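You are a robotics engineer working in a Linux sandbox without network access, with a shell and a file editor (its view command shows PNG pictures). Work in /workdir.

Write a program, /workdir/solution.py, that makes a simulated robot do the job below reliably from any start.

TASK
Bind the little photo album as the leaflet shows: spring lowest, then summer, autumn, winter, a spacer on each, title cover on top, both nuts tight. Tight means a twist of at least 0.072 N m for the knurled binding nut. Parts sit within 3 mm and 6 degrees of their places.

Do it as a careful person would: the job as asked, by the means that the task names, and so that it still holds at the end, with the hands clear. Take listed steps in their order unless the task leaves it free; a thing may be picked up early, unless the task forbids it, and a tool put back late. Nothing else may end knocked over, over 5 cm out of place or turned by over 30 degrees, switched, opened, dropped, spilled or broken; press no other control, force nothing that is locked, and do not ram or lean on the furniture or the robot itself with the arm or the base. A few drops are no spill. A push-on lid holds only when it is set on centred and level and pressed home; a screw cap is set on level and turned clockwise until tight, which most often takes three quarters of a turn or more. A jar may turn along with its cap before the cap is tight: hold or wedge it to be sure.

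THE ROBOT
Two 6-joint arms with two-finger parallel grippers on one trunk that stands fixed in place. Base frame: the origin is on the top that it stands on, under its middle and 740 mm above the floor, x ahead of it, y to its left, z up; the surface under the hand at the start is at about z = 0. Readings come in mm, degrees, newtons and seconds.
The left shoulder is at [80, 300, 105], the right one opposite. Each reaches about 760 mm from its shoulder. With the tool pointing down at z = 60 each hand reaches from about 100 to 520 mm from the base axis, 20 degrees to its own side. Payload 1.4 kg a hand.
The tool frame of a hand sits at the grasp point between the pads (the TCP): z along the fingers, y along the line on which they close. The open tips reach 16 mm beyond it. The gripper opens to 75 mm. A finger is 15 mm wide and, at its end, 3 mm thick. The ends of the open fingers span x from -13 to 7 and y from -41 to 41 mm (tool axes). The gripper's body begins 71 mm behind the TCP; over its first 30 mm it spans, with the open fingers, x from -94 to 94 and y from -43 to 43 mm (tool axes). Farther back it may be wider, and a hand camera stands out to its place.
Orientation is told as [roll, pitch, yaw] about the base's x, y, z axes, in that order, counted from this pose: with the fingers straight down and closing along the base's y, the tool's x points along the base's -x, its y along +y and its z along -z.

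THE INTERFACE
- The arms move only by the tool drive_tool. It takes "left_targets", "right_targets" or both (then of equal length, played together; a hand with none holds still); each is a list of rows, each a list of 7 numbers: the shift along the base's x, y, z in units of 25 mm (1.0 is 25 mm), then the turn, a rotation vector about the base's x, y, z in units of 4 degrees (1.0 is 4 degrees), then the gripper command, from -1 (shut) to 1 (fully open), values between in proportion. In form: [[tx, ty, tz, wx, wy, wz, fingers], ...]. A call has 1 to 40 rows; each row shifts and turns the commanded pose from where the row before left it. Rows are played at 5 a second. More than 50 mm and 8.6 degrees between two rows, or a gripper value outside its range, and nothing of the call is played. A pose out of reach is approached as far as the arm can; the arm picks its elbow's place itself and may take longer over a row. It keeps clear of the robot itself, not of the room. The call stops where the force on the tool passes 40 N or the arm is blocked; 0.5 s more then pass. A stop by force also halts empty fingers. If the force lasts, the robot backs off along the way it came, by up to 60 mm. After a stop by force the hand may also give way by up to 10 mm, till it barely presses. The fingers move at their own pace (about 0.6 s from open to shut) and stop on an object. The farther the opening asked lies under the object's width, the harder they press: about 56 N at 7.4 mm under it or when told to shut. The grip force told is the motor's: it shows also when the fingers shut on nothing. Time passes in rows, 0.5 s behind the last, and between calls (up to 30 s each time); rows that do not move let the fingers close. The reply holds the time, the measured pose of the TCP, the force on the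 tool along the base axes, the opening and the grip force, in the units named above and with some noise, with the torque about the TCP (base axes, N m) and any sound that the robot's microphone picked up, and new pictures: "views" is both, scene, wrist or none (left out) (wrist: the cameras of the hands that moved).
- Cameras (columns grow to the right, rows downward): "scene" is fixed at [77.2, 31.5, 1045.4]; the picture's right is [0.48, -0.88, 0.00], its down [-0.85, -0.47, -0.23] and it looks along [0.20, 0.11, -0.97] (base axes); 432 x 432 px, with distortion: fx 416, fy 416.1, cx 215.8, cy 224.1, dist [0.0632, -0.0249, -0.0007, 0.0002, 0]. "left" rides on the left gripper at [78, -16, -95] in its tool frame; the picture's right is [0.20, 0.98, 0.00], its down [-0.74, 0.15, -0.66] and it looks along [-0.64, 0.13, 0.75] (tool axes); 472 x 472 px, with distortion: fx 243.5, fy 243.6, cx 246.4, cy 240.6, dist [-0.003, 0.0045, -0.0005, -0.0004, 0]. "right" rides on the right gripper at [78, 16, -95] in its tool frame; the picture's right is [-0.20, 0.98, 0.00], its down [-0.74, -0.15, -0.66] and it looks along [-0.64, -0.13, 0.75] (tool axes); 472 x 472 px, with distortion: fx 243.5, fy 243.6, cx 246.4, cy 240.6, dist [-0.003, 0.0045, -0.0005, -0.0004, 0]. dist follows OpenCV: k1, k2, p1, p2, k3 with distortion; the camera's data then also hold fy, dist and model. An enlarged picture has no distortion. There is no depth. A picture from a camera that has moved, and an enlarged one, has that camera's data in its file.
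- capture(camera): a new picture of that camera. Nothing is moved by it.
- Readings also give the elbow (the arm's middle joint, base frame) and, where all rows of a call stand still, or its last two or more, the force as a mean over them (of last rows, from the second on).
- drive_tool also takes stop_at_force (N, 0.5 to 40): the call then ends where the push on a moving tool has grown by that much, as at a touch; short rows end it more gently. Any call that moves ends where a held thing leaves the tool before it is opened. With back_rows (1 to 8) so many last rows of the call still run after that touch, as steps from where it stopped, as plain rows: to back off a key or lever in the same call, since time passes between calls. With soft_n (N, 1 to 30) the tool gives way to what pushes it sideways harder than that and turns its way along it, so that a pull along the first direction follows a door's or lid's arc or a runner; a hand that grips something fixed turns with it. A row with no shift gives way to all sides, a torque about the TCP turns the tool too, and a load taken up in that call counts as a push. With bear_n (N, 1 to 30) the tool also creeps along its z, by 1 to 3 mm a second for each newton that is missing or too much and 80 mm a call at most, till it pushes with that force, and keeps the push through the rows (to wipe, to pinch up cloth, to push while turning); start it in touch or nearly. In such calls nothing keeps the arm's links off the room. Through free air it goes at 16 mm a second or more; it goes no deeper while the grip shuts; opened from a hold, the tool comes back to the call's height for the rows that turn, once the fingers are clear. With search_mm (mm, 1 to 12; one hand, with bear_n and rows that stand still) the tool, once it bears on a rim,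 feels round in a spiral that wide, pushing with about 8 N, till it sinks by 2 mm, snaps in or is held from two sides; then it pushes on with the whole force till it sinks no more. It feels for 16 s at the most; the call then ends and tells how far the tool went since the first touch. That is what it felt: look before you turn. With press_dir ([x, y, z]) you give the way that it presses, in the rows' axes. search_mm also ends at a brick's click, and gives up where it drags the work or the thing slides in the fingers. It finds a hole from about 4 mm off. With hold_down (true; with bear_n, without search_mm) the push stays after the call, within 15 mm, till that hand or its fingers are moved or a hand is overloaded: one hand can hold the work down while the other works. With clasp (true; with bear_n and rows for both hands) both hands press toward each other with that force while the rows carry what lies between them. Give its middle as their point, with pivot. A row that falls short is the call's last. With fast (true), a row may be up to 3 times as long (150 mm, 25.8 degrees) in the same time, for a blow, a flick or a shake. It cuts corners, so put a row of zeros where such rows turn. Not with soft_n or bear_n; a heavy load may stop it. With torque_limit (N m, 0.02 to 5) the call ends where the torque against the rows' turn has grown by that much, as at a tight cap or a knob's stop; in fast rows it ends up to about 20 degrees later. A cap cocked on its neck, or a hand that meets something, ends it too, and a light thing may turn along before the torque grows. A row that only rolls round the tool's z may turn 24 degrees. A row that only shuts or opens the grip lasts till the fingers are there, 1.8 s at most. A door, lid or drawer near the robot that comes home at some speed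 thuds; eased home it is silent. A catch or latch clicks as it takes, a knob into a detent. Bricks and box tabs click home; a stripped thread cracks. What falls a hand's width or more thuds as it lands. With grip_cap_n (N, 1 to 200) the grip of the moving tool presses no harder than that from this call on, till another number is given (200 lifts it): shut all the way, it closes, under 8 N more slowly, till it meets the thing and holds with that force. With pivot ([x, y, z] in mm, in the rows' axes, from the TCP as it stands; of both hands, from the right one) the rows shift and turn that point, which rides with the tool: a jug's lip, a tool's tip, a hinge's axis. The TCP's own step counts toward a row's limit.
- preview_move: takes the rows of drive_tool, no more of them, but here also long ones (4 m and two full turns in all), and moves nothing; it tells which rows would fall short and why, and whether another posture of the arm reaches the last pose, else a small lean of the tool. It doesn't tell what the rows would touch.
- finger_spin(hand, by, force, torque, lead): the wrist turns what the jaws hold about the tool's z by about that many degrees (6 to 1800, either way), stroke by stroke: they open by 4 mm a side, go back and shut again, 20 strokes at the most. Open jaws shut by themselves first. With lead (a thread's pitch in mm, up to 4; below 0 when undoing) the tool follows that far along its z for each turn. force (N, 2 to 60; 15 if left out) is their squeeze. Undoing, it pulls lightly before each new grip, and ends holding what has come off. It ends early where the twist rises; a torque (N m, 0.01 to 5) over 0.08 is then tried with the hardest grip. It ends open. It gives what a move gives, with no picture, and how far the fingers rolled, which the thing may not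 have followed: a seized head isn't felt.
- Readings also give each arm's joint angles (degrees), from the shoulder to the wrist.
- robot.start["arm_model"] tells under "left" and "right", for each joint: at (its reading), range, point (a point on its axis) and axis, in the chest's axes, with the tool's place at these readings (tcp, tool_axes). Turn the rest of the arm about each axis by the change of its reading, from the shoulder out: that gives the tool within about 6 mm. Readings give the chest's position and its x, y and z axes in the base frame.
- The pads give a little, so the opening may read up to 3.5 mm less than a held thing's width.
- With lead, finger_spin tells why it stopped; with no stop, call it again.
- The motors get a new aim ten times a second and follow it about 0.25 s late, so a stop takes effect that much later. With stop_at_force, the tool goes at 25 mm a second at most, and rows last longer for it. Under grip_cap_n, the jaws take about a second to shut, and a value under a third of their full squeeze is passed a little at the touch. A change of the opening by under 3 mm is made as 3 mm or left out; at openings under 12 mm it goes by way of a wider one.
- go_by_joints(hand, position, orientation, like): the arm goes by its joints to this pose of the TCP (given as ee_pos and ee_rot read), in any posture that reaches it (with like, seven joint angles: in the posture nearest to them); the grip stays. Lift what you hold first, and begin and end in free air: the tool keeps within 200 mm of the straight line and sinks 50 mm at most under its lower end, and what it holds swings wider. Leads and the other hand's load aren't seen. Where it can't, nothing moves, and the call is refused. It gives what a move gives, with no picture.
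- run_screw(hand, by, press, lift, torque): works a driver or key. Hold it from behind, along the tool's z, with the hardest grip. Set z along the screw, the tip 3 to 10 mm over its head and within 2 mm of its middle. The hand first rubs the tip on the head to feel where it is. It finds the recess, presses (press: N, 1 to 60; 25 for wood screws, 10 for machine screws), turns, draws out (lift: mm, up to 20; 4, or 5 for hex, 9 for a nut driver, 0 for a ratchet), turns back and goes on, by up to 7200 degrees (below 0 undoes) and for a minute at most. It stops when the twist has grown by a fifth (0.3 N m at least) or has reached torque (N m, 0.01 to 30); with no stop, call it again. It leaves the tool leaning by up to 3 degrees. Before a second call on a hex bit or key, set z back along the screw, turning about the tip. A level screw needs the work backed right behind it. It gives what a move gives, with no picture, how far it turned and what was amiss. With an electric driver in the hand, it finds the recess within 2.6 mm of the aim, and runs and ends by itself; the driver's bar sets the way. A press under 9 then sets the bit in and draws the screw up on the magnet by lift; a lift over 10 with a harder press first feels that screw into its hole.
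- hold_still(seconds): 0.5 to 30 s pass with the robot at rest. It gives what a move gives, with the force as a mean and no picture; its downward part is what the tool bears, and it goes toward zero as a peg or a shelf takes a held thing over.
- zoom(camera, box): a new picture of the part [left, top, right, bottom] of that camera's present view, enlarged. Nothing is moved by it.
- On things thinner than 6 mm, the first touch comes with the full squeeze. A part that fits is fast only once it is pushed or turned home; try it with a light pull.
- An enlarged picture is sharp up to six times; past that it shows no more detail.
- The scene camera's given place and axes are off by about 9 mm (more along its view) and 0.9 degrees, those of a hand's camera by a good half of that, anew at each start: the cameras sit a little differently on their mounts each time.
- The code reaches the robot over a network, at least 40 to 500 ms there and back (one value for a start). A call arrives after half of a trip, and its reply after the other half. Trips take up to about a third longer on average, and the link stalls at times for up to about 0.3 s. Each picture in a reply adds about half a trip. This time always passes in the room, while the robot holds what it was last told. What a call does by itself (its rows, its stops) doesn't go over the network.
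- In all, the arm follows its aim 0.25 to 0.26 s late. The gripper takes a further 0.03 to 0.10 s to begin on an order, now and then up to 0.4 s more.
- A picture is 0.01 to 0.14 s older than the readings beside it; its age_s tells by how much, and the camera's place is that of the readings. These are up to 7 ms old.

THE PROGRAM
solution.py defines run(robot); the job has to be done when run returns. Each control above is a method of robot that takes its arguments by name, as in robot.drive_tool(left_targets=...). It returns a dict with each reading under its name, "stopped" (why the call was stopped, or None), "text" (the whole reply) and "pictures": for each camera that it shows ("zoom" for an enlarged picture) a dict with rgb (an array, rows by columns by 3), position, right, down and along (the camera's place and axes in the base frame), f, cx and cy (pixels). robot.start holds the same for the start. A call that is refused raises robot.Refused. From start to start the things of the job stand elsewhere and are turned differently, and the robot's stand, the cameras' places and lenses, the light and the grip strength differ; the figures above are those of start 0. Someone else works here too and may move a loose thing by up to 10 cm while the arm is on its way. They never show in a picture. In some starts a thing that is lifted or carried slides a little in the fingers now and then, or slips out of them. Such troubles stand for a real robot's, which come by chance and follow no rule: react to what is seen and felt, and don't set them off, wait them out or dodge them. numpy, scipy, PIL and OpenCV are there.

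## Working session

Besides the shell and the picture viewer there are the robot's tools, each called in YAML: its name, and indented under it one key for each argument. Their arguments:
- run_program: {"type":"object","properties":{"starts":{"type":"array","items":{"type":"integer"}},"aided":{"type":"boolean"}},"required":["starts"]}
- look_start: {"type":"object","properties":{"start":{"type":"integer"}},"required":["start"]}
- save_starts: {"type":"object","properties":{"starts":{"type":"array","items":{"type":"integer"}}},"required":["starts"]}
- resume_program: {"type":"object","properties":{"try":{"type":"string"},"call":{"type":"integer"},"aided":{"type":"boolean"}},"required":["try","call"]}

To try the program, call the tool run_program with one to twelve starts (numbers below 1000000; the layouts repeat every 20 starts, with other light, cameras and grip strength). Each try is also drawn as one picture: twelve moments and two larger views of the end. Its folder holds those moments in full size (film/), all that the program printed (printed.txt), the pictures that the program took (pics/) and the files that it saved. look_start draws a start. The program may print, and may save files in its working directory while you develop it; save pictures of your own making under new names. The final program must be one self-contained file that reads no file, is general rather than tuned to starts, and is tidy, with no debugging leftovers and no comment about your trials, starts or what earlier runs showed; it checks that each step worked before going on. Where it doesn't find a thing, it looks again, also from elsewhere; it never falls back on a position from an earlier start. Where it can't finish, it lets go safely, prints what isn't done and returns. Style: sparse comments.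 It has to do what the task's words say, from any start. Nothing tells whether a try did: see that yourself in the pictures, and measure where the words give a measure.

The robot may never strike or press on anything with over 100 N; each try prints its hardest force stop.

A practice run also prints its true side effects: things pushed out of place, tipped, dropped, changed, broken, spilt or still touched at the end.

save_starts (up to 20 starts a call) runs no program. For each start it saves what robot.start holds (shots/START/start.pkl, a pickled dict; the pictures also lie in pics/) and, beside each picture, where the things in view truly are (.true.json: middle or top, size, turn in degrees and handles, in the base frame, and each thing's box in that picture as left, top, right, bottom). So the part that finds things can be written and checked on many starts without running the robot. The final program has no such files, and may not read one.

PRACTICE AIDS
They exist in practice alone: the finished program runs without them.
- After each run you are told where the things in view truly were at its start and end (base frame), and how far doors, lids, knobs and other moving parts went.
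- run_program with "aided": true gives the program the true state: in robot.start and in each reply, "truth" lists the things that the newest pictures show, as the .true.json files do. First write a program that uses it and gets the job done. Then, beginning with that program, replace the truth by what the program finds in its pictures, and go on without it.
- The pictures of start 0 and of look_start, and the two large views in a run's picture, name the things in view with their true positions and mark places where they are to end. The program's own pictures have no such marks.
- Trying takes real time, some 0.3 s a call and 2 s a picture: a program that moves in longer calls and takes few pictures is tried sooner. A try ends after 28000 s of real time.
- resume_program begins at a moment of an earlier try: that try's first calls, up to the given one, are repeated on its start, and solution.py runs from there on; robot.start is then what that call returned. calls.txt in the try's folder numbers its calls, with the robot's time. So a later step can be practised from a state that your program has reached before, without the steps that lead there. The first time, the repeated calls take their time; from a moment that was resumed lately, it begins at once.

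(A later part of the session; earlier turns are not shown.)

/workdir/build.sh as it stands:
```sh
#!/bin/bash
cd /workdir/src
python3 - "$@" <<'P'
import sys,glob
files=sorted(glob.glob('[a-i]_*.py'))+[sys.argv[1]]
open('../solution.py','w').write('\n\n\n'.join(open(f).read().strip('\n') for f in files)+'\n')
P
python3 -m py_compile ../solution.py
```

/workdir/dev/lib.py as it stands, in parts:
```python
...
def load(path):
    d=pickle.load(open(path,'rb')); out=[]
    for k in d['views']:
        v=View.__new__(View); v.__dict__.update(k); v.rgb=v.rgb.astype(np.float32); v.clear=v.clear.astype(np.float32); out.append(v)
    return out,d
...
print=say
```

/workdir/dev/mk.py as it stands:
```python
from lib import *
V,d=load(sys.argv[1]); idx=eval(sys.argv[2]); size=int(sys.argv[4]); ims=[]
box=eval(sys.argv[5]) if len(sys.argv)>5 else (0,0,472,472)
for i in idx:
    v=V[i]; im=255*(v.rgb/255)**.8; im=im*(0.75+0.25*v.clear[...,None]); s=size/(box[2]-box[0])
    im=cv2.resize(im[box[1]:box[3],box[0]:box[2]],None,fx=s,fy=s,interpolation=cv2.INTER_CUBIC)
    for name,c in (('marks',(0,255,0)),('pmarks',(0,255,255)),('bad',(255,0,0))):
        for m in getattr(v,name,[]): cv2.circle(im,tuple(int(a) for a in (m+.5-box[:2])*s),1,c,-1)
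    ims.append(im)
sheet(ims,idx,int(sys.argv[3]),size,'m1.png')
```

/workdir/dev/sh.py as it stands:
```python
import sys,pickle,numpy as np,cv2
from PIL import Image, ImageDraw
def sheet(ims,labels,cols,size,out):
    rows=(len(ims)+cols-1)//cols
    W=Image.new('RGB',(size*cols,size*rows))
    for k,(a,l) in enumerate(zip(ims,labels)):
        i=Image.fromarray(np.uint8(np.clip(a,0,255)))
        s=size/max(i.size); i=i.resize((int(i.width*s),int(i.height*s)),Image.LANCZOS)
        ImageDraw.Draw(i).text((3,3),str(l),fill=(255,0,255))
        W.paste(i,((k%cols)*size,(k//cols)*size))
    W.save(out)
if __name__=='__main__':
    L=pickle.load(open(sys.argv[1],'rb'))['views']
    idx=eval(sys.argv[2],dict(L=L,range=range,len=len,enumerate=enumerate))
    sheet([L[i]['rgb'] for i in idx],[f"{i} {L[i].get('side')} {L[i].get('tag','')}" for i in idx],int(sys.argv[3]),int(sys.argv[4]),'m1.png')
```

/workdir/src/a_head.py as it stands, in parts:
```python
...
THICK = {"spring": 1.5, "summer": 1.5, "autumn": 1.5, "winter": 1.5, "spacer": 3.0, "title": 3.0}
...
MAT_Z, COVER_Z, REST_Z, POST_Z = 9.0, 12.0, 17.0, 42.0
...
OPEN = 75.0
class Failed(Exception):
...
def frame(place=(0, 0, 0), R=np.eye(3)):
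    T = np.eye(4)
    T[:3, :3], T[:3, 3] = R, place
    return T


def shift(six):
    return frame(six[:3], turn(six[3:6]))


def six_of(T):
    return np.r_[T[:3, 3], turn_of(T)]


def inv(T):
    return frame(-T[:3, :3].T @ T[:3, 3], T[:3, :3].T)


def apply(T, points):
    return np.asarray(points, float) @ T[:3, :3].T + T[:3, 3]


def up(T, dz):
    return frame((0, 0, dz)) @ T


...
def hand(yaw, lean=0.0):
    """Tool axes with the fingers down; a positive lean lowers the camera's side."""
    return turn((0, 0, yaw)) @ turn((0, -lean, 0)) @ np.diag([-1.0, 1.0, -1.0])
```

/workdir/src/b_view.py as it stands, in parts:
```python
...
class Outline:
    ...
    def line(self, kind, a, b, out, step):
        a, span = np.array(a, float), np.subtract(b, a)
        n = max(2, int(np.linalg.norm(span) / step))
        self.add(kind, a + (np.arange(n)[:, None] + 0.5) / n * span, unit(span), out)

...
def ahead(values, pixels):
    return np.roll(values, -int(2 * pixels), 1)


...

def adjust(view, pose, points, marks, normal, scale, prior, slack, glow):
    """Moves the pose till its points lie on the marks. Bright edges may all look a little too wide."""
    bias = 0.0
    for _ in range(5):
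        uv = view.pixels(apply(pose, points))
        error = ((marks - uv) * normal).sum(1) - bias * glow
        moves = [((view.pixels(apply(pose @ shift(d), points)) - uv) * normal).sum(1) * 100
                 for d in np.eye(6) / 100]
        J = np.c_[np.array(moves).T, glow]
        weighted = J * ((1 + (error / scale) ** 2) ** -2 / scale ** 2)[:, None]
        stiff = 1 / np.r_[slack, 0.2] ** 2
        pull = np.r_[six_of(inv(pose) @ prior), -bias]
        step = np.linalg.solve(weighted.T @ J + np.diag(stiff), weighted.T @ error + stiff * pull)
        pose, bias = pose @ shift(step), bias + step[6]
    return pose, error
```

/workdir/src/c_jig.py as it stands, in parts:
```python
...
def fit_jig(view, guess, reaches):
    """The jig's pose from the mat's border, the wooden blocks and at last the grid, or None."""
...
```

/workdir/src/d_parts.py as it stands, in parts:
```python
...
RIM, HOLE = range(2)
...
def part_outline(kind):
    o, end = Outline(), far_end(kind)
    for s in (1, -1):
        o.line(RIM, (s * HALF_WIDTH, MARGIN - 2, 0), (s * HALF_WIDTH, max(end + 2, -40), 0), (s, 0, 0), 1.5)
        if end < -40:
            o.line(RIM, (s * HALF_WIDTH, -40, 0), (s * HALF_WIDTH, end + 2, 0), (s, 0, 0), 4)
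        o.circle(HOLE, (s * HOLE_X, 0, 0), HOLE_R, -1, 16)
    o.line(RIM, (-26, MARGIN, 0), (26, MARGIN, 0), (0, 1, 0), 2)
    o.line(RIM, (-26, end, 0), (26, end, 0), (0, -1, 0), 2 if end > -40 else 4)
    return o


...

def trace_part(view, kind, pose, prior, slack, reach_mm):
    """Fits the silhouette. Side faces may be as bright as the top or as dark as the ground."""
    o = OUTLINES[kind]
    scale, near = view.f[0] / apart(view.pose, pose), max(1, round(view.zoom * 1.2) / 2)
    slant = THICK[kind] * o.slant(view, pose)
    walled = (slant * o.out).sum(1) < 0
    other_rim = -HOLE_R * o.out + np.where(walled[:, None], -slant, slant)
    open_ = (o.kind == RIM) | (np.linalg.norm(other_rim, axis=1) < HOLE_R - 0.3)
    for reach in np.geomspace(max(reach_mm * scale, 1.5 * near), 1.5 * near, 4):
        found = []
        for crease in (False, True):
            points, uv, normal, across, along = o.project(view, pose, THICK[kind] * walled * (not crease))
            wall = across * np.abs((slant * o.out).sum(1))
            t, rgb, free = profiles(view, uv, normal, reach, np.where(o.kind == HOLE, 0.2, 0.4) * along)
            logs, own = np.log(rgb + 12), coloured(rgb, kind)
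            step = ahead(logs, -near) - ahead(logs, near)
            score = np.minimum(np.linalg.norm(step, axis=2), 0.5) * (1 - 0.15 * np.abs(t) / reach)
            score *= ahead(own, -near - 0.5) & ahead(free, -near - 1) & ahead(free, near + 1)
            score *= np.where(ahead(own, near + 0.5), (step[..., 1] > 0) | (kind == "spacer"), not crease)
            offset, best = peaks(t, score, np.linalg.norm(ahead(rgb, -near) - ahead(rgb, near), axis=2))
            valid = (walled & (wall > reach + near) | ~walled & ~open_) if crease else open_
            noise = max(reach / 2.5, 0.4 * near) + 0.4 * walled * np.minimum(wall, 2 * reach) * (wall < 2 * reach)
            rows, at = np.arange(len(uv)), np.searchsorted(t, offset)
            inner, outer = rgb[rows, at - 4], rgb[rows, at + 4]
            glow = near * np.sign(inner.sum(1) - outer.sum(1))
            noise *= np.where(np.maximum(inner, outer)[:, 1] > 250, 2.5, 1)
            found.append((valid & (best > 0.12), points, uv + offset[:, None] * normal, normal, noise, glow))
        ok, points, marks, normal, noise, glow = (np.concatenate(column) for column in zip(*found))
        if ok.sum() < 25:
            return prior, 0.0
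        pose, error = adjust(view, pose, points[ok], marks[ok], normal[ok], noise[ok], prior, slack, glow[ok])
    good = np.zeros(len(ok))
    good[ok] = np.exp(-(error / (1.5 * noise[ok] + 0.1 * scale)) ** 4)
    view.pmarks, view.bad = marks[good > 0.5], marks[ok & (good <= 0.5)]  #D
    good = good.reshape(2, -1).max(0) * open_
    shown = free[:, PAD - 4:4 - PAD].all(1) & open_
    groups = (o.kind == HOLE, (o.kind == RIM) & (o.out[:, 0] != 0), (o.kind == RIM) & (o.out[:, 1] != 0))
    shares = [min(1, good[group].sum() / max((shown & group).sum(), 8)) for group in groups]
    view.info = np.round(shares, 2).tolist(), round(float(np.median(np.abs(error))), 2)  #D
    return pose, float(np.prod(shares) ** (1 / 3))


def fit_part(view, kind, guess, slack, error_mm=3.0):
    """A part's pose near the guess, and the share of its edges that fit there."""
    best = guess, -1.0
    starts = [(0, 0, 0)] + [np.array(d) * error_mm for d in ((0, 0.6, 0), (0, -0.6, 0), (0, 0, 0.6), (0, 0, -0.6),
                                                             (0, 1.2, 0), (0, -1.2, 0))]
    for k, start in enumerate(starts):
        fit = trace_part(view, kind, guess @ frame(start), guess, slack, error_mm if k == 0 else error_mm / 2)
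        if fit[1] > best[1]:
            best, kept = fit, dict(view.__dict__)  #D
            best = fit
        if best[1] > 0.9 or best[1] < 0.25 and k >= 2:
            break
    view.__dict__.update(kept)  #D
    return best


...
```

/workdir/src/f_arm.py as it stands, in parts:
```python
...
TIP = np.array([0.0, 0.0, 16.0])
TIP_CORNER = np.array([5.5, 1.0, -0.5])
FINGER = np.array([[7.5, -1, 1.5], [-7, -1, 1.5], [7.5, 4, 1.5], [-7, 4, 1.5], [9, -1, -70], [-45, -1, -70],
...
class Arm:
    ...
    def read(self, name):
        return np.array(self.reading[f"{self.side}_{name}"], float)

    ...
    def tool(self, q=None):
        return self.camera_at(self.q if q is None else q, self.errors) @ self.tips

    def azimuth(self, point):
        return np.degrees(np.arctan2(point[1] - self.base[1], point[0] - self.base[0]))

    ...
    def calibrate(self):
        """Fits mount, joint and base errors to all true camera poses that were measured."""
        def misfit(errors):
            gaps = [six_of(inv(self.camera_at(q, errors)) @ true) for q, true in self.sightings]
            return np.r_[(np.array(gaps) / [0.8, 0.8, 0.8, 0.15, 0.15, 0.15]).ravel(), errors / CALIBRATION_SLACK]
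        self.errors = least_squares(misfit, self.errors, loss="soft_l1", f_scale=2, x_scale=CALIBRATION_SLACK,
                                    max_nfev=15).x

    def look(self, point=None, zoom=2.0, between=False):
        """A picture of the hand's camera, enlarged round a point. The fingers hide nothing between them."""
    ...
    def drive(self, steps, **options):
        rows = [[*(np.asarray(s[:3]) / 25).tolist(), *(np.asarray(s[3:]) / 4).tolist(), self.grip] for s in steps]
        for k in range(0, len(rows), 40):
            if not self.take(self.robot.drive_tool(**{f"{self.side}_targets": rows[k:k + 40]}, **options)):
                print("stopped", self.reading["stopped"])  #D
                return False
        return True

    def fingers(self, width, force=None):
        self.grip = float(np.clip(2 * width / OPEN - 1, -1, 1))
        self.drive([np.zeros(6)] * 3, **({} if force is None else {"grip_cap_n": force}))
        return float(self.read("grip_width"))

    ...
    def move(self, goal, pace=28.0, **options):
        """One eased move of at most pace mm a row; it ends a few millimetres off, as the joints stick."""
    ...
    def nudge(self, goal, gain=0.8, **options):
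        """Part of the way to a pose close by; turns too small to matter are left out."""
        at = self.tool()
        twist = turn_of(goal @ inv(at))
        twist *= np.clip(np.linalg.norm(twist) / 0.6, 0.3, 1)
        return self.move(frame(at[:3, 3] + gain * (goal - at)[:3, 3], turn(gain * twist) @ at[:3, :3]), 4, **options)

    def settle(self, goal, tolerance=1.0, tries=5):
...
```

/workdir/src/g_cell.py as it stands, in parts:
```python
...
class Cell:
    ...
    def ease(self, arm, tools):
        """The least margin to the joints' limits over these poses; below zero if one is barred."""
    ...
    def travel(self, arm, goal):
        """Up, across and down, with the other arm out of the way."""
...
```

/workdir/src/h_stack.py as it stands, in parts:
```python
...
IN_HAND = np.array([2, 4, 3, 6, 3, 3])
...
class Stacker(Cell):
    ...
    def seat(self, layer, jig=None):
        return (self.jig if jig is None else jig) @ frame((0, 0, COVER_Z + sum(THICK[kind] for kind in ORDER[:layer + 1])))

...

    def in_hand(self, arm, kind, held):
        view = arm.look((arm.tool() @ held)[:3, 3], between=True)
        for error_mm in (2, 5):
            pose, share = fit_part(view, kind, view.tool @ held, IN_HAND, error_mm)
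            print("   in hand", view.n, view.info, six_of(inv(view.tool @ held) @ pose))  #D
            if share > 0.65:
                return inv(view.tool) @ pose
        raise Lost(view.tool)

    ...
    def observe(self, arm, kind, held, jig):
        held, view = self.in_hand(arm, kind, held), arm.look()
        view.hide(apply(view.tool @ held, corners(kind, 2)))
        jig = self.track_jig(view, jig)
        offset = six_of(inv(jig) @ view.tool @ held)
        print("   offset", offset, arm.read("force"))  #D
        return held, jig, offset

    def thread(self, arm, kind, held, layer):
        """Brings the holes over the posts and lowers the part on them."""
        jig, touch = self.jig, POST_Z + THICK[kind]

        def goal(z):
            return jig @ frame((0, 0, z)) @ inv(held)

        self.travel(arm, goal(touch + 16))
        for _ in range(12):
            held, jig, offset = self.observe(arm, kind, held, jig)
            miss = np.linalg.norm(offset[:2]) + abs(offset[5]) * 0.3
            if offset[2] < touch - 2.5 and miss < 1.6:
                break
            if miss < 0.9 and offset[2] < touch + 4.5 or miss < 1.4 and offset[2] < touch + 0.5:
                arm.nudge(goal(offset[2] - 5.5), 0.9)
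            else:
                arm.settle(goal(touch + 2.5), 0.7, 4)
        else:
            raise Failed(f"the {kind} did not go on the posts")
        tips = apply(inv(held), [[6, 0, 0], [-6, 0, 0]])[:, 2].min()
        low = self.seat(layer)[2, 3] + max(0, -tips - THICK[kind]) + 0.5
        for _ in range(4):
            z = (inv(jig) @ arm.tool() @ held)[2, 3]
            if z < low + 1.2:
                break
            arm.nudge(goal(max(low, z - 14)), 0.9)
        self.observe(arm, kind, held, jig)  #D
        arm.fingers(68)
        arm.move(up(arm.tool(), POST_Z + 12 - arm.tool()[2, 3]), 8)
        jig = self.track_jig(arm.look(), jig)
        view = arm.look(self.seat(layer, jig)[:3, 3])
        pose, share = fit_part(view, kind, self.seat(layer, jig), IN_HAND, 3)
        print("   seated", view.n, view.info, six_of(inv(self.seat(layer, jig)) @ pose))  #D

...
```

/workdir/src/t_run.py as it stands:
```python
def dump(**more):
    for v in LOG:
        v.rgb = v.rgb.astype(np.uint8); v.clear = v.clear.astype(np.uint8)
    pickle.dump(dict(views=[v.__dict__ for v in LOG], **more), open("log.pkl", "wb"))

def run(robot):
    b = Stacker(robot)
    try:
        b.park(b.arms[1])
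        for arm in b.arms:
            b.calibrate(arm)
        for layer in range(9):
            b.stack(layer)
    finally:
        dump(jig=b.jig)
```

```bash
cd /workdir; cat > dev/tp3.py <<'E'
from lib import *
import lib
V,d=load('runs/012_start0/log.pkl')
grip=frame((0,0,-.75),hand(-90,22))@frame((0,0,3.5))
src=open('src/d_parts.py').read()
bias=[]
asrc=open('src/b_view.py').read().replace('    return pose, error','    BIAS.append(bias); return pose, error'); lib.BIAS=bias
exec(asrc[asrc.index('def adjust'):],lib.__dict__)
for gam in (1,1.5,2.2):
    exec(src.replace('np.linalg.norm(ahead(rgb, -near) - ahead(rgb, near), axis=2)',f'np.linalg.norm(ahead(rgb**{gam}, -near) - ahead(rgb**{gam}, near), axis=2)'),lib.__dict__)
    print('gamma',gam)
    for i in (32,33,35,37,39,41):
        v=V[i]; g=v.tool@inv(grip)@frame((1.3,-2,0))
        p,q=lib.fit_part(v,'spring',g,IN_HAND,3); print(i,v.info,six_of(inv(g)@p),round(bias[-1],2))
E
python3 dev/tp3.py; python3 dev/mk.py runs/012_start0/log.pkl "[32,35,43]" 3 530 "(100,130,380,410)"
```

```text
gamma 1
32 ([1.0, 0.96, 0.74], 0.12) [-0.77  1.33 -0.06 -0.12 -0.09  0.27] 0.16
33 ([1.0, 0.91, 0.74], 0.08) [-0.8   1.17 -0.17 -0.05 -0.15  0.3 ] 0.08
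35 ([0.98, 0.66, 0.84], 0.17) [-0.81  0.72 -0.41 -0.65 -0.16  0.33] 0.04
37 ([0.9, 0.67, 0.83], 0.18) [-0.81  0.76 -0.39 -0.62 -0.22  0.38] -0.01
39 ([0.99, 0.69, 0.82], 0.18) [-0.79  0.9  -0.31 -0.49 -0.12  0.34] 0.06
41 ([0.9, 0.69, 0.84], 0.22) [-0.8   0.7  -0.42 -0.64 -0.07  0.33] 0.11
gamma 1.5
32 ([1.0, 0.96, 0.74], 0.12) [-0.77  1.39 -0.02 -0.08 -0.08  0.27] 0.09
33 ([1.0, 0.89, 0.74], 0.09) [-0.8   1.22 -0.13 -0.07 -0.12  0.3 ] 0.03
35 ([0.98, 0.68, 0.84], 0.14) [-0.8   0.82 -0.33 -0.66 -0.13  0.3 ] -0.02
37 ([0.9, 0.67, 0.82], 0.17) [-0.81  0.81 -0.34 -0.71 -0.2   0.38] -0.01
39 ([0.99, 0.69, 0.82], 0.18) [-0.78  0.93 -0.27 -0.58 -0.1   0.32] 0.02
41 ([0.97, 0.68, 0.83], 0.21) [-0.79  0.81 -0.35 -0.57 -0.08  0.31] 0.08
gamma 2.2
32 ([1.0, 0.96, 0.74], 0.11) [-0.77  1.44  0.01 -0.06 -0.09  0.27] -0.0
33 ([1.0, 0.9, 0.74], 0.09) [-0.79  1.28 -0.09 -0.07 -0.09  0.29] -0.04
35 ([0.97, 0.69, 0.84], 0.15) [-0.78  0.97 -0.21 -0.65 -0.11  0.27] -0.1
37 ([0.88, 0.69, 0.82], 0.16) [-0.78  1.01 -0.19 -0.65 -0.15  0.34] -0.12
39 ([0.97, 0.7, 0.8], 0.15) [-0.78  0.99 -0.21 -0.61 -0.09  0.29] -0.05
41 ([0.92, 0.69, 0.84], 0.2) [-0.8   0.81 -0.31 -0.66 -0.08  0.32] 0.01
```

View /workdir/m1.png

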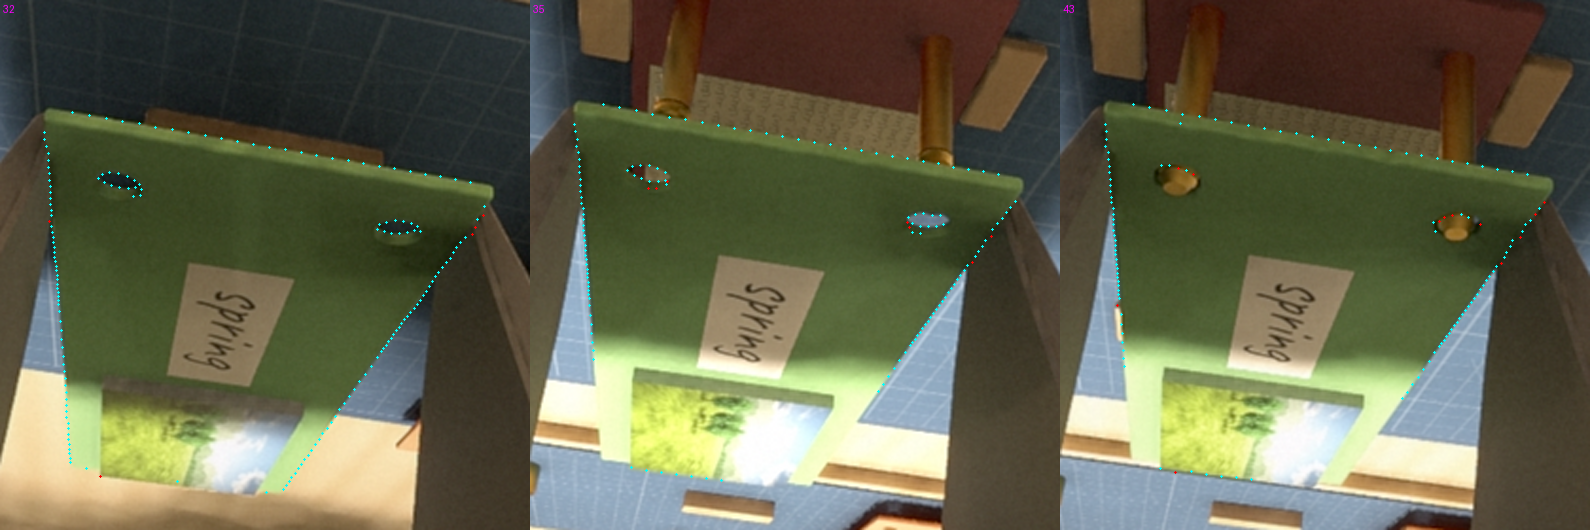

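```bash
cd /workdir/src; python3 - <<'E'
s=open('d_parts.py').read()
s=s.replace('''    o.line(RIM, (-26, end, 0), (26, end, 0), (0, -1, 0), 2 if end > -40 else 4)
''','''    if kind in ("spacer", "title"):
        o.line(RIM, (-26, end, 0), (26, end, 0), (0, -1, 0), 2 if kind == "spacer" else 4)
''')
s=s.replace('np.linalg.norm(ahead(rgb, -near) - ahead(rgb, near), axis=2)','np.linalg.norm(ahead(rgb * rgb, -near) - ahead(rgb * rgb, near), axis=2)')
s=s.replace('def trace_part(view, kind, pose, prior, slack, reach_mm):','def trace_part(view, kind, pose, prior, slack, reach_mm, holes):')
s=s.replace('''    for reach in np.geomspace(max(reach_mm''','''    wanted = (o.kind == RIM) | holes
    for reach in np.geomspace(max(reach_mm''')
s=s.replace('found.append((valid & (best > 0.12),','found.append((valid & wanted & (best > 0.12),')
s=s.replace('''    groups = (o.kind == HOLE, (o.kind == RIM) & (o.out[:, 0] != 0), (o.kind == RIM) & (o.out[:, 1] != 0))
''','''    groups = [(o.kind == RIM) & (o.out[:, k] != 0) for k in (0, 1)] + [o.kind == HOLE] * holes
''').replace('** (1 / 3))','** (1 / len(shares)))')
s=s.replace('def fit_part(view, kind, guess, slack, error_mm=3.0):','def fit_part(view, kind, guess, slack, error_mm=3.0, holes=True):')
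s=s.replace('error_mm if k == 0 else error_mm / 2)','error_mm / (2 if k else 1), holes)')
open('d_parts.py','w').write(s)
s=open('h_stack.py').read()
s=s.replace('''    def in_hand(self, arm, kind, held):''','''    def in_hand(self, arm, kind, held, holes=True):''').replace('IN_HAND, error_mm)','IN_HAND, error_mm, holes)')
s=s.replace('''        held, view = self.in_hand(arm, kind, held), arm.look()
''','''        holes = (inv(jig) @ arm.tool() @ held)[2, 3] > POST_Z + THICK[kind] + 0.5
        held, view = self.in_hand(arm, kind, held, bool(holes)), arm.look()
''')
s=s.replace('self.seat(layer, jig), IN_HAND, 3)','self.seat(layer, jig), IN_HAND, 3, False)')
open('h_stack.py','w').write(s)
E
cd ..; cat > dev/tp3.py <<'E'
from lib import *
V,d=load('runs/012_start0/log.pkl')
grip=frame((0,0,-.75),hand(-90,22))@frame((0,0,3.5))
for i in (32,33,35,37,39,41,43):
    v=V[i]; g=v.tool@inv(grip)@frame((1.3,-2,0))
    for h in (True,False):
        p,q=fit_part(v,'spring',g,IN_HAND,3,h); print(i,v.info,six_of(inv(g)@p))
E
python3 dev/tp3.py; ./build.sh t_run.py
```

```text
32 ([0.97, 1.0, 1.0], 0.12) [-0.78  1.47  0.02 -0.01 -0.09  0.28]
32 ([0.96, 1.0], 0.1) [-0.78  1.43  0.03 -0.05 -0.07  0.28]
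33 ([0.89, 1.0, 1.0], 0.08) [-0.8   1.31 -0.08 -0.   -0.11  0.3 ]
33 ([0.9, 1.0], 0.06) [-0.79  1.25 -0.1  -0.05 -0.09  0.29]
35 ([0.7, 1.0, 0.98], 0.1) [-0.75  1.31 -0.07 -0.13 -0.06  0.24]
35 ([0.7, 1.0], 0.08) [-0.76  1.24 -0.08 -0.25 -0.08  0.25]
37 ([0.71, 0.99, 0.88], 0.11) [-0.74  1.41 -0.03 -0.04 -0.11  0.28]
37 ([0.7, 0.98], 0.1) [-0.74  1.41 -0.01 -0.05 -0.1   0.27]
39 ([0.72, 0.98, 1.0], 0.08) [-0.76  1.37 -0.06  0.01 -0.09  0.28]
39 ([0.72, 0.99], 0.06) [-0.76  1.31 -0.07 -0.08 -0.08  0.27]
41 ([0.72, 1.0, 0.98], 0.11) [-0.78  1.34 -0.08  0.1  -0.1   0.28]
41 ([0.71, 1.0], 0.07) [-0.76  1.3  -0.07  0.   -0.05  0.25]
43 ([0.69, 1.0, 0.23], 0.07) [-0.78  1.25 -0.11  0.   -0.11  0.29]
43 ([0.69, 1.0], 0.06) [-0.78  1.26 -0.11  0.01 -0.08  0.28]
```

run_program:
  starts: [0]

```text
start 0: the program crashed; ended at 304 s after 168 calls; force stops 0; side effects: book spacer is still touched; picture: runs/013_start0/film.png
truly, at the start (base frame, mm): green album page middle [319.0, -167.0, 20.0], turned -92.0 degrees; spacer strip middle [417.0, 200.0, 19.0], turned -90.0 degrees; yellow album page middle [459.0, 411.0, 20.0], turned -83.0 degrees; spacer strip middle [417.0, 142.0, 19.0], turned -90.0 degrees; orange album page middle [406.0, -171.0, 20.0], turned -92.0 degrees; spacer strip middle [417.0, 84.0, 19.0], turned -90.0 degrees; blue album page middle [373.0, 401.0, 20.0], turned -83.0 degrees; spacer strip middle [417.0, 26.0, 19.0], turned -90.0 degrees; title cover middle [287.0, 391.0, 19.0], turned -83.0 degrees; knurled binding nut middle [232.0, -114.0, 15.0], turned 55.0 degrees; knurled binding nut middle [218.0, -219.0, 15.0], turned 35.0 degrees; blue craft board middle [319.0, -167.0, 9.0], turned -92.0 degrees; blue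 craft board middle [373.0, 401.0, 9.0], turned -83.0 degrees; blue craft board middle [342.0, 113.0, 9.0], turned -90.0 degrees; back cover middle [302.0, 113.0, 26.0], turned -90.0 degrees; leaflet middle [606.0, 106.0, 133.0], turned -90.0 degrees
truly, at the end (base frame, mm): green album page middle [302.0, 114.0, 15.0], turned -90.0 degrees; spacer strip middle [301.0, 176.0, 38.0], turned -90.0 degrees; yellow album page middle [459.0, 411.0, 20.0], turned -83.0 degrees; spacer strip middle [417.0, 142.0, 19.0], turned -90.0 degrees; orange album page middle [406.0, -171.0, 20.0], turned -92.0 degrees; spacer strip middle [417.0, 84.0, 19.0], turned -90.0 degrees; blue album page middle [373.0, 401.0, 20.0], turned -83.0 degrees; spacer strip middle [417.0, 26.0, 19.0], turned -90.0 degrees; title cover middle [287.0, 391.0, 19.0], turned -83.0 degrees; knurled binding nut middle [232.0, -114.0, 15.0], turned 55.0 degrees; knurled binding nut middle [218.0, -219.0, 15.0], turned 35.0 degrees; back cover middle [302.0, 113.0, 26.0], turned -90.0 degrees; blue craft board middle [342.0, 113.0, 9.0], turned -90.0 degrees; blue craft board middle [373.0, 401.0, 9.0], turned -83.0 degrees; blue craft board middle [319.0, -167.0, 9.0], turned -92.0 degrees; leaflet middle [606.0, 106.0, 133.0], turned -90.0 degrees
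Traceback (most recent call last):
  File "solution.py", line 989, in run
    b.stack(layer)
    ~~~~~~~^^^^^^^
  File "solution.py", line 969, in stack
    return self.thread(arm, kind, self.pick(arm, kind, part, grip), layer)
           ~~~~~~~~~~~^^^^^^^^^^^^^^^^^^^^^^^^^^^^^^^^^^^^^^^^^^^^^^^^^^^^
  File "solution.py", line 944, in thread
    raise Failed(f"the {kind} did not go on the posts")
<run_path>.Failed: the spacer did not go on the posts
```

```bash
cd /workdir; sed -n '/^plan/,$p' runs/013_start0/trace.txt | grep -v "settle\|   jig\|refit\|found" | head -90 | cut -c1-130
```

```text
plan spring left (-90, 22, 0, np.float64(20.826171006877033))
   grip error [ 1.16 -0.64 10.54 -0.33  0.26 -0.28]
   grip error [-0.83  0.55 -0.07  0.11  0.13 -0.41]
   width 55.8 14.4
   in hand 31 ([0.97, 1.0, 1.0], 0.16) [ 0.67 -0.99  0.18 -0.12 -0.01  0.35]
   in hand 32 ([0.9, 0.99, 1.0], 0.08) [ 0.02 -0.31 -0.2  -0.05 -0.02  0.02]
   offset [-2.79  1.83 60.69  0.02 -0.01  0.22] [ 0.  -0.5  0.1]
   in hand 34 ([0.7, 1.0, 1.0], 0.1) [ 0.04  0.18  0.11  0.14  0.01 -0.05]
   offset [-1.47  1.28 46.01 -0.11  0.21 -0.28] [0.  0.1 1.5]
   in hand 36 ([0.68, 0.98, 0.96], 0.1) [ 0.   -0.04 -0.03  0.08  0.04 -0.05]
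   offset [ 0.17  0.71 45.34 -0.15 -0.13 -0.02] [ 0.5  0.1 -0.6]
   in hand 38 ([0.7, 1.0], 0.13) [-0.03 -0.18 -0.09 -0.33 -0.07  0.15]
   offset [ 0.53  0.4  42.36 -0.58 -0.37  0.13] [-0.2  0.8  0.2]
   in hand 40 ([0.69, 1.0], 0.07) [-0.01  0.01  0.02  0.09  0.05 -0.05]
   offset [ 0.34  0.46 37.68 -0.07 -0.09  0.06] [0.1 0.5 0.9]
   in hand 42 ([0.51, 1.0], 0.15) [ 0.03  0.09  0.06  0.01  0.03 -0.04]
   offset [-0.76  0.02 21.21 -0.14 -0.21  0.01] [1.6 0.  3.7]
   seated 45 ([0.59, 0.99], 0.2) [ 0.11  0.49  0.13  0.    0.03 -0.39]
plan spacer left (90, 0, 0, np.float64(11.723515884535047))
   grip error [ 0.67  1.    9.79 -0.62  0.72  0.38]
   grip error [ 0.48  2.32 -0.64 -0.16  0.18  0.46]
   grip error [ 0.87  0.82 -0.29 -0.18  0.11  0.21]
   width 55.8 16.9
   in hand 50 ([0.96, 0.9, 0.96], 0.3) [-0.03 -0.67  0.27 -1.47  0.25 -0.02]
   in hand 51 ([0.95, 1.0, 0.91], 0.21) [ 0.02 -0.08  0.05 -0.37  0.39  0.23]
   offset [-0.3   0.88 63.41 -0.48 -0.24  0.17] [ 0.3  0.4 -0.1]
   in hand 53 ([0.9, 1.0, 0.94], 0.38) [ 0.01 -0.11  0.02  2.16  0.04  0.06]
   offset [ 0.56  1.17 47.    2.46  0.22  0.25] [-0.1 -0.8  1.6]
   in hand 55 ([0.95, 1.0, 0.99], 0.42) [-0.01  0.07 -0.11 -0.    0.02  0.01]
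   offset [ 0.37  1.3  46.74  0.34 -0.32 -0.03] [ 0.6 -0.1  0. ]
   in hand 57 ([0.96, 1.0, 0.98], 0.37) [-0.01  0.19 -0.04 -0.85 -0.05 -0.1 ]
   offset [ 1.02  0.37 48.3  -0.91 -0.29 -0.15] [-0.3  0.1 -0.3]
   in hand 59 ([0.89, 1.0, 0.99], 0.28) [-0.   -0.3   0.14  0.78 -0.22 -0.09]
   offset [ 2.13  0.67 47.72  0.73 -0.22 -0.08] [-0.1  0.   0.2]
   in hand 61 ([0.96, 0.98, 0.99], 0.46) [ 0.    0.22 -0.11 -0.51  0.18 -0.03]
   offset [ 0.57  0.22 47.41 -0.76  0.05 -0.16] [ 1.3 -0.8  0.2]
   in hand 63 ([0.95, 1.0], 0.16) [-0.03  0.22 -0.19 -0.87 -0.14  0.07]
   offset [ 0.28  1.4  44.05 -1.18 -0.2   0.41] [ 1.  -0.2  1.2]
   in hand 65 ([0.87, 1.0, 0.99], 0.4) [ 0.04 -0.39  0.25  1.29 -0.07 -0.16]
   offset [ 1.32 -0.5  47.83  1.13 -0.03 -0.27] [ 0.6 -0.2 -0.5]
   in hand 67 ([0.91, 1.0, 1.0], 0.19) [ 0.01 -0.04 -0.01  0.17  0.49  0.45]
   offset [ 1.25  0.87 48.47  0.2   0.28  0.39] [-0.9  0.6  0. ]
   in hand 69 ([0.92, 1.0, 1.0], 0.16) [-0.   -0.03  0.04 -0.05  0.11  0.05]
   offset [ 0.81  0.46 46.85 -0.01  0.3   0.2 ] [ 0.3 -1.   0. ]
   in hand 71 ([0.95, 1.0, 1.0], 0.18) [ 0.    0.02 -0.03 -0.01 -0.02 -0.02]
   offset [ 0.2   0.6  47.58 -0.15 -0.15 -0.02] [ 0.2 -0.5 -0.4]
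   in hand 73 ([0.95, 1.0, 1.0], 0.18) [-0.   -0.02  0.01 -0.01 -0.08 -0.06]
   offset [ 0.96  0.33 45.26 -0.26 -0.53 -0.08] [-0.3  0.2  1.1]
```

```bash
cd /workdir/src; python3 - <<'E'
s=open('f_arm.py').read()
s=s.replace('TIP_CORNER = np.array([5.5, 1.0, -0.5])','TIP_CORNER = np.array([5.5, 1.8, -0.5])')
open('f_arm.py','w').write(s)
s=open('h_stack.py').read()
a=s.index('        jig, touch = self.jig'); b=s.index('        tips = apply(inv(held)')
s=s[:a]+'''        jig, touch, tilt = self.jig, POST_Z + THICK[kind], np.zeros(2)

        def goal(z):
            return jig @ shift([0, 0, z, *np.clip(tilt, -1.5, 1.5), 0]) @ inv(held)

        self.travel(arm, goal(touch + 16))
        pushes = 0
        for _ in range(20):
            held, jig, offset = self.observe(arm, kind, held, jig)
            gap, tilt = offset[2] - touch, offset[3:5]
            miss = np.linalg.norm(offset[:2]) + abs(offset[5]) * 0.3
            if gap < -2.5 and miss < 2:
                break
            if gap > 6 or miss > 2.5 and gap > 1:
                arm.settle(goal(touch + 4), 1.2, 3)
            elif pushes >= 4 or miss > 3:
                arm.move(up(arm.tool(), 12 + 2 * pushes), 6)
                pushes = 0
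            elif gap > 1:
                arm.nudge(goal(touch - (1 if miss > 1.4 else 3.5)), 0.9)
            else:
                arm.nudge(goal(offset[2] - (1.5 if miss > 1.4 and gap > -1 else 3)), 1)
                pushes += 1
        else:
            raise Failed(f"the {kind} did not go on the posts")
'''+s[b:]
s=s.replace('''            pose, share = fit_part(view, kind, view.tool @ held, IN_HAND, error_mm, holes)''','''            pose, share = fit_part(view, kind, view.tool @ held, IN_HAND * error_mm / 4, error_mm, holes)''')
open('h_stack.py','w').write(s)
s=open('t_run.py').read()
s=s.replace('''            b.calibrate(arm)
''','''            b.calibrate(arm)
            touch(b, arm)
''').replace('def run(robot):','''def touch(b, arm):
    for lean, y in ((0, -100), (12, -100), (12, -60), (12, -160), (12, 20), (20, -160), (20, 20)):
        yaw = -90 * np.sign(arm.base[1]) if lean else arm.azimuth(apply(b.jig, (60, y, 0)))
        g = b.jig @ frame((60, y, MAT_Z + 8), hand(yaw, lean))
        if b.ease(arm, [g, up(g, 70)]) > 3: break
    else: return
    arm.fingers(20)
    b.travel(arm, up(g, 10)); arm.settle(g)
    for k in range(6):
        arm.drive([[0, 0, -3, 0, 0, 0], np.zeros(6), np.zeros(6)])
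        if k >= 2:
            v = arm.look(); j = fit_jig(v, b.jig, (8, 5, 3, 2, 1.5))
            if j is not None: print("touch", arm.side, lean, apply(inv(j) @ v.tool, [[5, 11, 0], [5, -11, 0], [-5, 11, 0], [-5, -11, 0]])[:, 2].min().round(2), arm.read("force"))
    arm.move(up(arm.tool(), 40)); arm.fingers(OPEN)

def run(robot):''')
open('t_run.py','w').write(s)
E
../build.sh t_run.py
```

```text
(no output)
```

run_program:
  starts: [0,2]

```text
start 0: the program ran to its end; ended at 805 s after 466 calls; force stops 0; side effects: none; picture: runs/014_start0/film.png
truly, at the start (base frame, mm): green album page middle [319.0, -167.0, 20.0], turned -92.0 degrees; spacer strip middle [417.0, 200.0, 19.0], turned -90.0 degrees; yellow album page middle [459.0, 411.0, 20.0], turned -83.0 degrees; spacer strip middle [417.0, 142.0, 19.0], turned -90.0 degrees; orange album page middle [406.0, -171.0, 20.0], turned -92.0 degrees; spacer strip middle [417.0, 84.0, 19.0], turned -90.0 degrees; blue album page middle [373.0, 401.0, 20.0], turned -83.0 degrees; spacer strip middle [417.0, 26.0, 19.0], turned -90.0 degrees; title cover middle [287.0, 391.0, 19.0], turned -83.0 degrees; knurled binding nut middle [232.0, -114.0, 15.0], turned 55.0 degrees; knurled binding nut middle [218.0, -219.0, 15.0], turned 35.0 degrees; blue craft board middle [319.0, -167.0, 9.0], turned -92.0 degrees; blue craft board middle [373.0, 401.0, 9.0], turned -83.0 degrees; blue craft board middle [342.0, 113.0, 9.0], turned -90.0 degrees; back cover middle [302.0, 113.0, 26.0], turned -90.0 degrees; leaflet middle [606.0, 106.0, 133.0], turned -90.0 degrees
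truly, at the end (base frame, mm): green album page middle [302.0, 114.0, 14.0], turned -90.0 degrees; yellow album page middle [303.0, 114.0, 19.0], turned -89.0 degrees; blue album page middle [304.0, 114.0, 29.0], turned -89.0 degrees; spacer strip middle [302.0, 177.0, 30.0], turned -89.0 degrees; title cover middle [303.0, 113.0, 33.0], turned -90.0 degrees; knurled binding nut middle [232.0, -114.0, 15.0], turned 55.0 degrees; knurled binding nut middle [218.0, -219.0, 15.0], turned 35.0 degrees; back cover middle [302.0, 114.0, 26.0], turned -90.0 degrees; blue craft board middle [342.0, 113.0, 9.0], turned -90.0 degrees; blue craft board middle [373.0, 401.0, 9.0], turned -83.0 degrees; blue craft board middle [319.0, -167.0, 9.0], turned -92.0 degrees; leaflet middle [606.0, 106.0, 133.0], turned -90.0 degrees

start 2: the program crashed; ended at 425 s after 286 calls; force stops 0; side effects: none; picture: runs/014_start2/film.png
truly, at the start (base frame, mm): green album page middle [341.0, -417.0, 20.0], turned -92.0 degrees; spacer strip middle [417.0, -83.0, 19.0], turned -90.0 degrees; yellow album page middle [411.0, 123.0, 20.0], turned -86.0 degrees; spacer strip middle [417.0, -141.0, 19.0], turned -90.0 degrees; orange album page middle [428.0, -421.0, 20.0], turned -92.0 degrees; spacer strip middle [417.0, -199.0, 19.0], turned -90.0 degrees; blue album page middle [324.0, 117.0, 20.0], turned -86.0 degrees; spacer strip middle [417.0, -257.0, 19.0], turned -90.0 degrees; title cover middle [238.0, 111.0, 19.0], turned -86.0 degrees; knurled binding nut middle [288.0, -513.0, 6.0], turned -5.0 degrees; knurled binding nut middle [257.0, -469.0, 15.0], turned -58.0 degrees; blue craft board middle [324.0, 117.0, 9.0], turned -86.0 degrees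; blue craft board middle [341.0, -417.0, 9.0], turned -92.0 degrees; blue craft board middle [342.0, -170.0, 9.0], turned -90.0 degrees; back cover middle [302.0, -170.0, 26.0], turned -90.0 degrees; leaflet middle [607.0, -170.0, 133.0], turned -90.0 degrees
truly, at the end (base frame, mm): green album page middle [302.0, -170.0, 15.0], turned -90.0 degrees; spacer strip middle [303.0, -107.0, 15.0], turned -90.0 degrees; yellow album page middle [302.0, -169.0, 19.0], turned -90.0 degrees; spacer strip middle [302.0, -107.0, 20.0], turned -90.0 degrees; orange album page middle [428.0, -421.0, 20.0], turned -92.0 degrees; spacer strip middle [417.0, -199.0, 19.0], turned -90.0 degrees; blue album page middle [324.0, 117.0, 20.0], turned -86.0 degrees; spacer strip middle [417.0, -257.0, 19.0], turned -90.0 degrees; title cover middle [238.0, 111.0, 19.0], turned -86.0 degrees; knurled binding nut middle [288.0, -513.0, 6.0], turned -5.0 degrees; knurled binding nut middle [257.0, -469.0, 15.0], turned -58.0 degrees; blue craft board middle [341.0, -417.0, 9.0], turned -92.0 degrees; blue craft board middle [342.0, -170.0, 9.0], turned -90.0 degrees; back cover middle [302.0, -170.0, 26.0], turned -90.0 degrees; blue craft board middle [324.0, 117.0, 9.0], turned -86.0 degrees; leaflet middle [607.0, -170.0, 133.0], turned -90.0 degrees
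Traceback (most recent call last):
  File "solution.py", line 1013, in run
    b.stack(layer)
    ~~~~~~~^^^^^^^
  File "solution.py", line 982, in stack
    raise Failed(f"the {kind} could not be put on")
<run_path>.Failed: the autumn could not be put on
```

```bash
cd /workdir; for s in 0 2; do grep "^touch\|^tips\|^plan\|LOST\|seated\|stopped" runs/014_start$s/trace.txt | cut -c1-130; done
```

```text
tips left [ 5.63 -4.04 -3.95] [-0.14  0.77  0.15 -0.84] [ 72.75 181.25 374.56 236.  ]
touch left 0 9.64 [-0.1 -0.4  2. ]
touch left 0 9.62 [ 2.2 -1.9  4.2]
touch left 0 9.61 [ 2.4 -2.6  5.8]
touch left 0 9.59 [ 1.9 -1.5  6.4]
tips right [-7.19 -3.58  4.96] [ 0.05  0.31 -0.05 -0.29] [ 97.28 255.75 362.95 211.  ]
touch right 12 9.55 [0.1 1.6 3. ]
touch right 12 9.54 [1.9 1.9 4.7]
touch right 12 9.56 [1.9 1.9 6.2]
touch right 12 9.55 [2.6 4.6 8.1]
plan spring left (-90, 22, 0, np.float64(21.048871169400172))
   seated 53 ([0.79, 1.0], 0.12) [-0.69  0.82  0.22  0.07  0.07 -0.01]
plan spacer left (90, 0, 0, np.float64(10.596356304352298))
   seated 70 ([0.94, 0.88], 0.09) [ 0.73  1.56 -0.15 -7.06 -0.33 -0.18]
plan summer left (-90, -8, 0, np.float64(9.740495465380377))
   seated 88 ([0.97, 1.0], 0.09) [ 0.26  0.03  0.27 -0.27  0.28 -0.05]
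plan spacer left (90, -8, 0, np.float64(14.413728221511803))
   seated 104 ([0.97, 1.0], 0.2) [ 0.53  0.29  0.76 -7.41 -0.67 -0.74]
plan autumn right (90, 30, 0, np.float64(27.27499601690277))
   seated 121 ([0.91, 0.81], 0.11) [ 0.34  0.54  1.19  0.15 -0.07 -0.06]
plan spacer left (-90, 15, 0, np.float64(13.469077091967563))
   seated 135 ([1.0, 0.82], 0.13) [ 0.55  0.41  1.02 -0.31 -0.26  1.42]
plan winter left (-90, 0, 0, np.float64(11.970739143513995))
   seated 153 ([0.97, 0.99], 0.11) [ 0.56  0.06  1.51 -0.1   0.5  -0.06]
plan spacer left (-90, 22, 0, np.float64(17.012353581495148))
   seated 171 ([0.96, 0.88], 0.16) [ 0.24  1.06  1.15 -3.74  0.18  1.08]
plan title left (90, 0, 0, np.float64(12.665798695657514))
   seated 185 ([1.0, 1.0], 0.09) [ 0.44  0.18  0.99  0.05 -0.06 -0.29]
tips left [-1.11  2.63 -0.85] [-0.15  0.87  0.16 -0.94] [101.73 202.75 385.67 253.5 ]
touch left 20 9.6 [ 0.4 -0.8  1.2]
touch left 20 9.6 [ 1.4 -1.9  1.8]
touch left 20 9.57 [ 2.9 -2.4  4.6]
touch left 20 9.57 [ 3.  -2.4  5.7]
tips right [5.84 4.06 6.22] [ 0.09  0.5  -0.08 -0.46] [105.78 212.5  392.02 162.  ]
touch right 0 9.3 [-0.7  0.5 -0.1]
touch right 0 9.27 [-1.   0.6  3.1]
touch right 0 9.24 [0.7 0.5 4.9]
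touch right 0 9.25 [0.8 1.2 7.3]
plan spring right (90, 0, 0, np.float64(16.375076513179167))
   seated 52 ([1.0, 0.64], 0.14) [-0.32 -0.04 -0.61 -0.08 -0.5   0.  ]
plan spacer right (90, 15, 0, np.float64(16.1573828781235))
   seated 68 ([1.0, 0.9], 0.15) [-0.05  0.91  0.37 -1.95 -0.17  0.55]
plan summer left (-90, 15, 0, np.float64(14.591436520652735))
   seated 89 ([0.72, 1.0], 0.15) [-0.14  0.21  0.46  0.17  0.26 -0.19]
plan spacer right (90, 8, 0, np.float64(12.514635827815482))
   seated 107 ([1.0, 0.86], 0.14) [-0.14  0.04  0.7   0.24  0.01  0.27]
plan autumn right (90, 0, 0, np.float64(11.916654659342015))
LOST autumn
plan autumn right (90, 0, 0, np.float64(12.094947406290515))
LOST autumn
plan autumn right (90, 0, 0, np.float64(12.683245384197448))
LOST autumn
plan autumn right (90, 0, 0, np.float64(12.751870655828455))
LOST autumn
```

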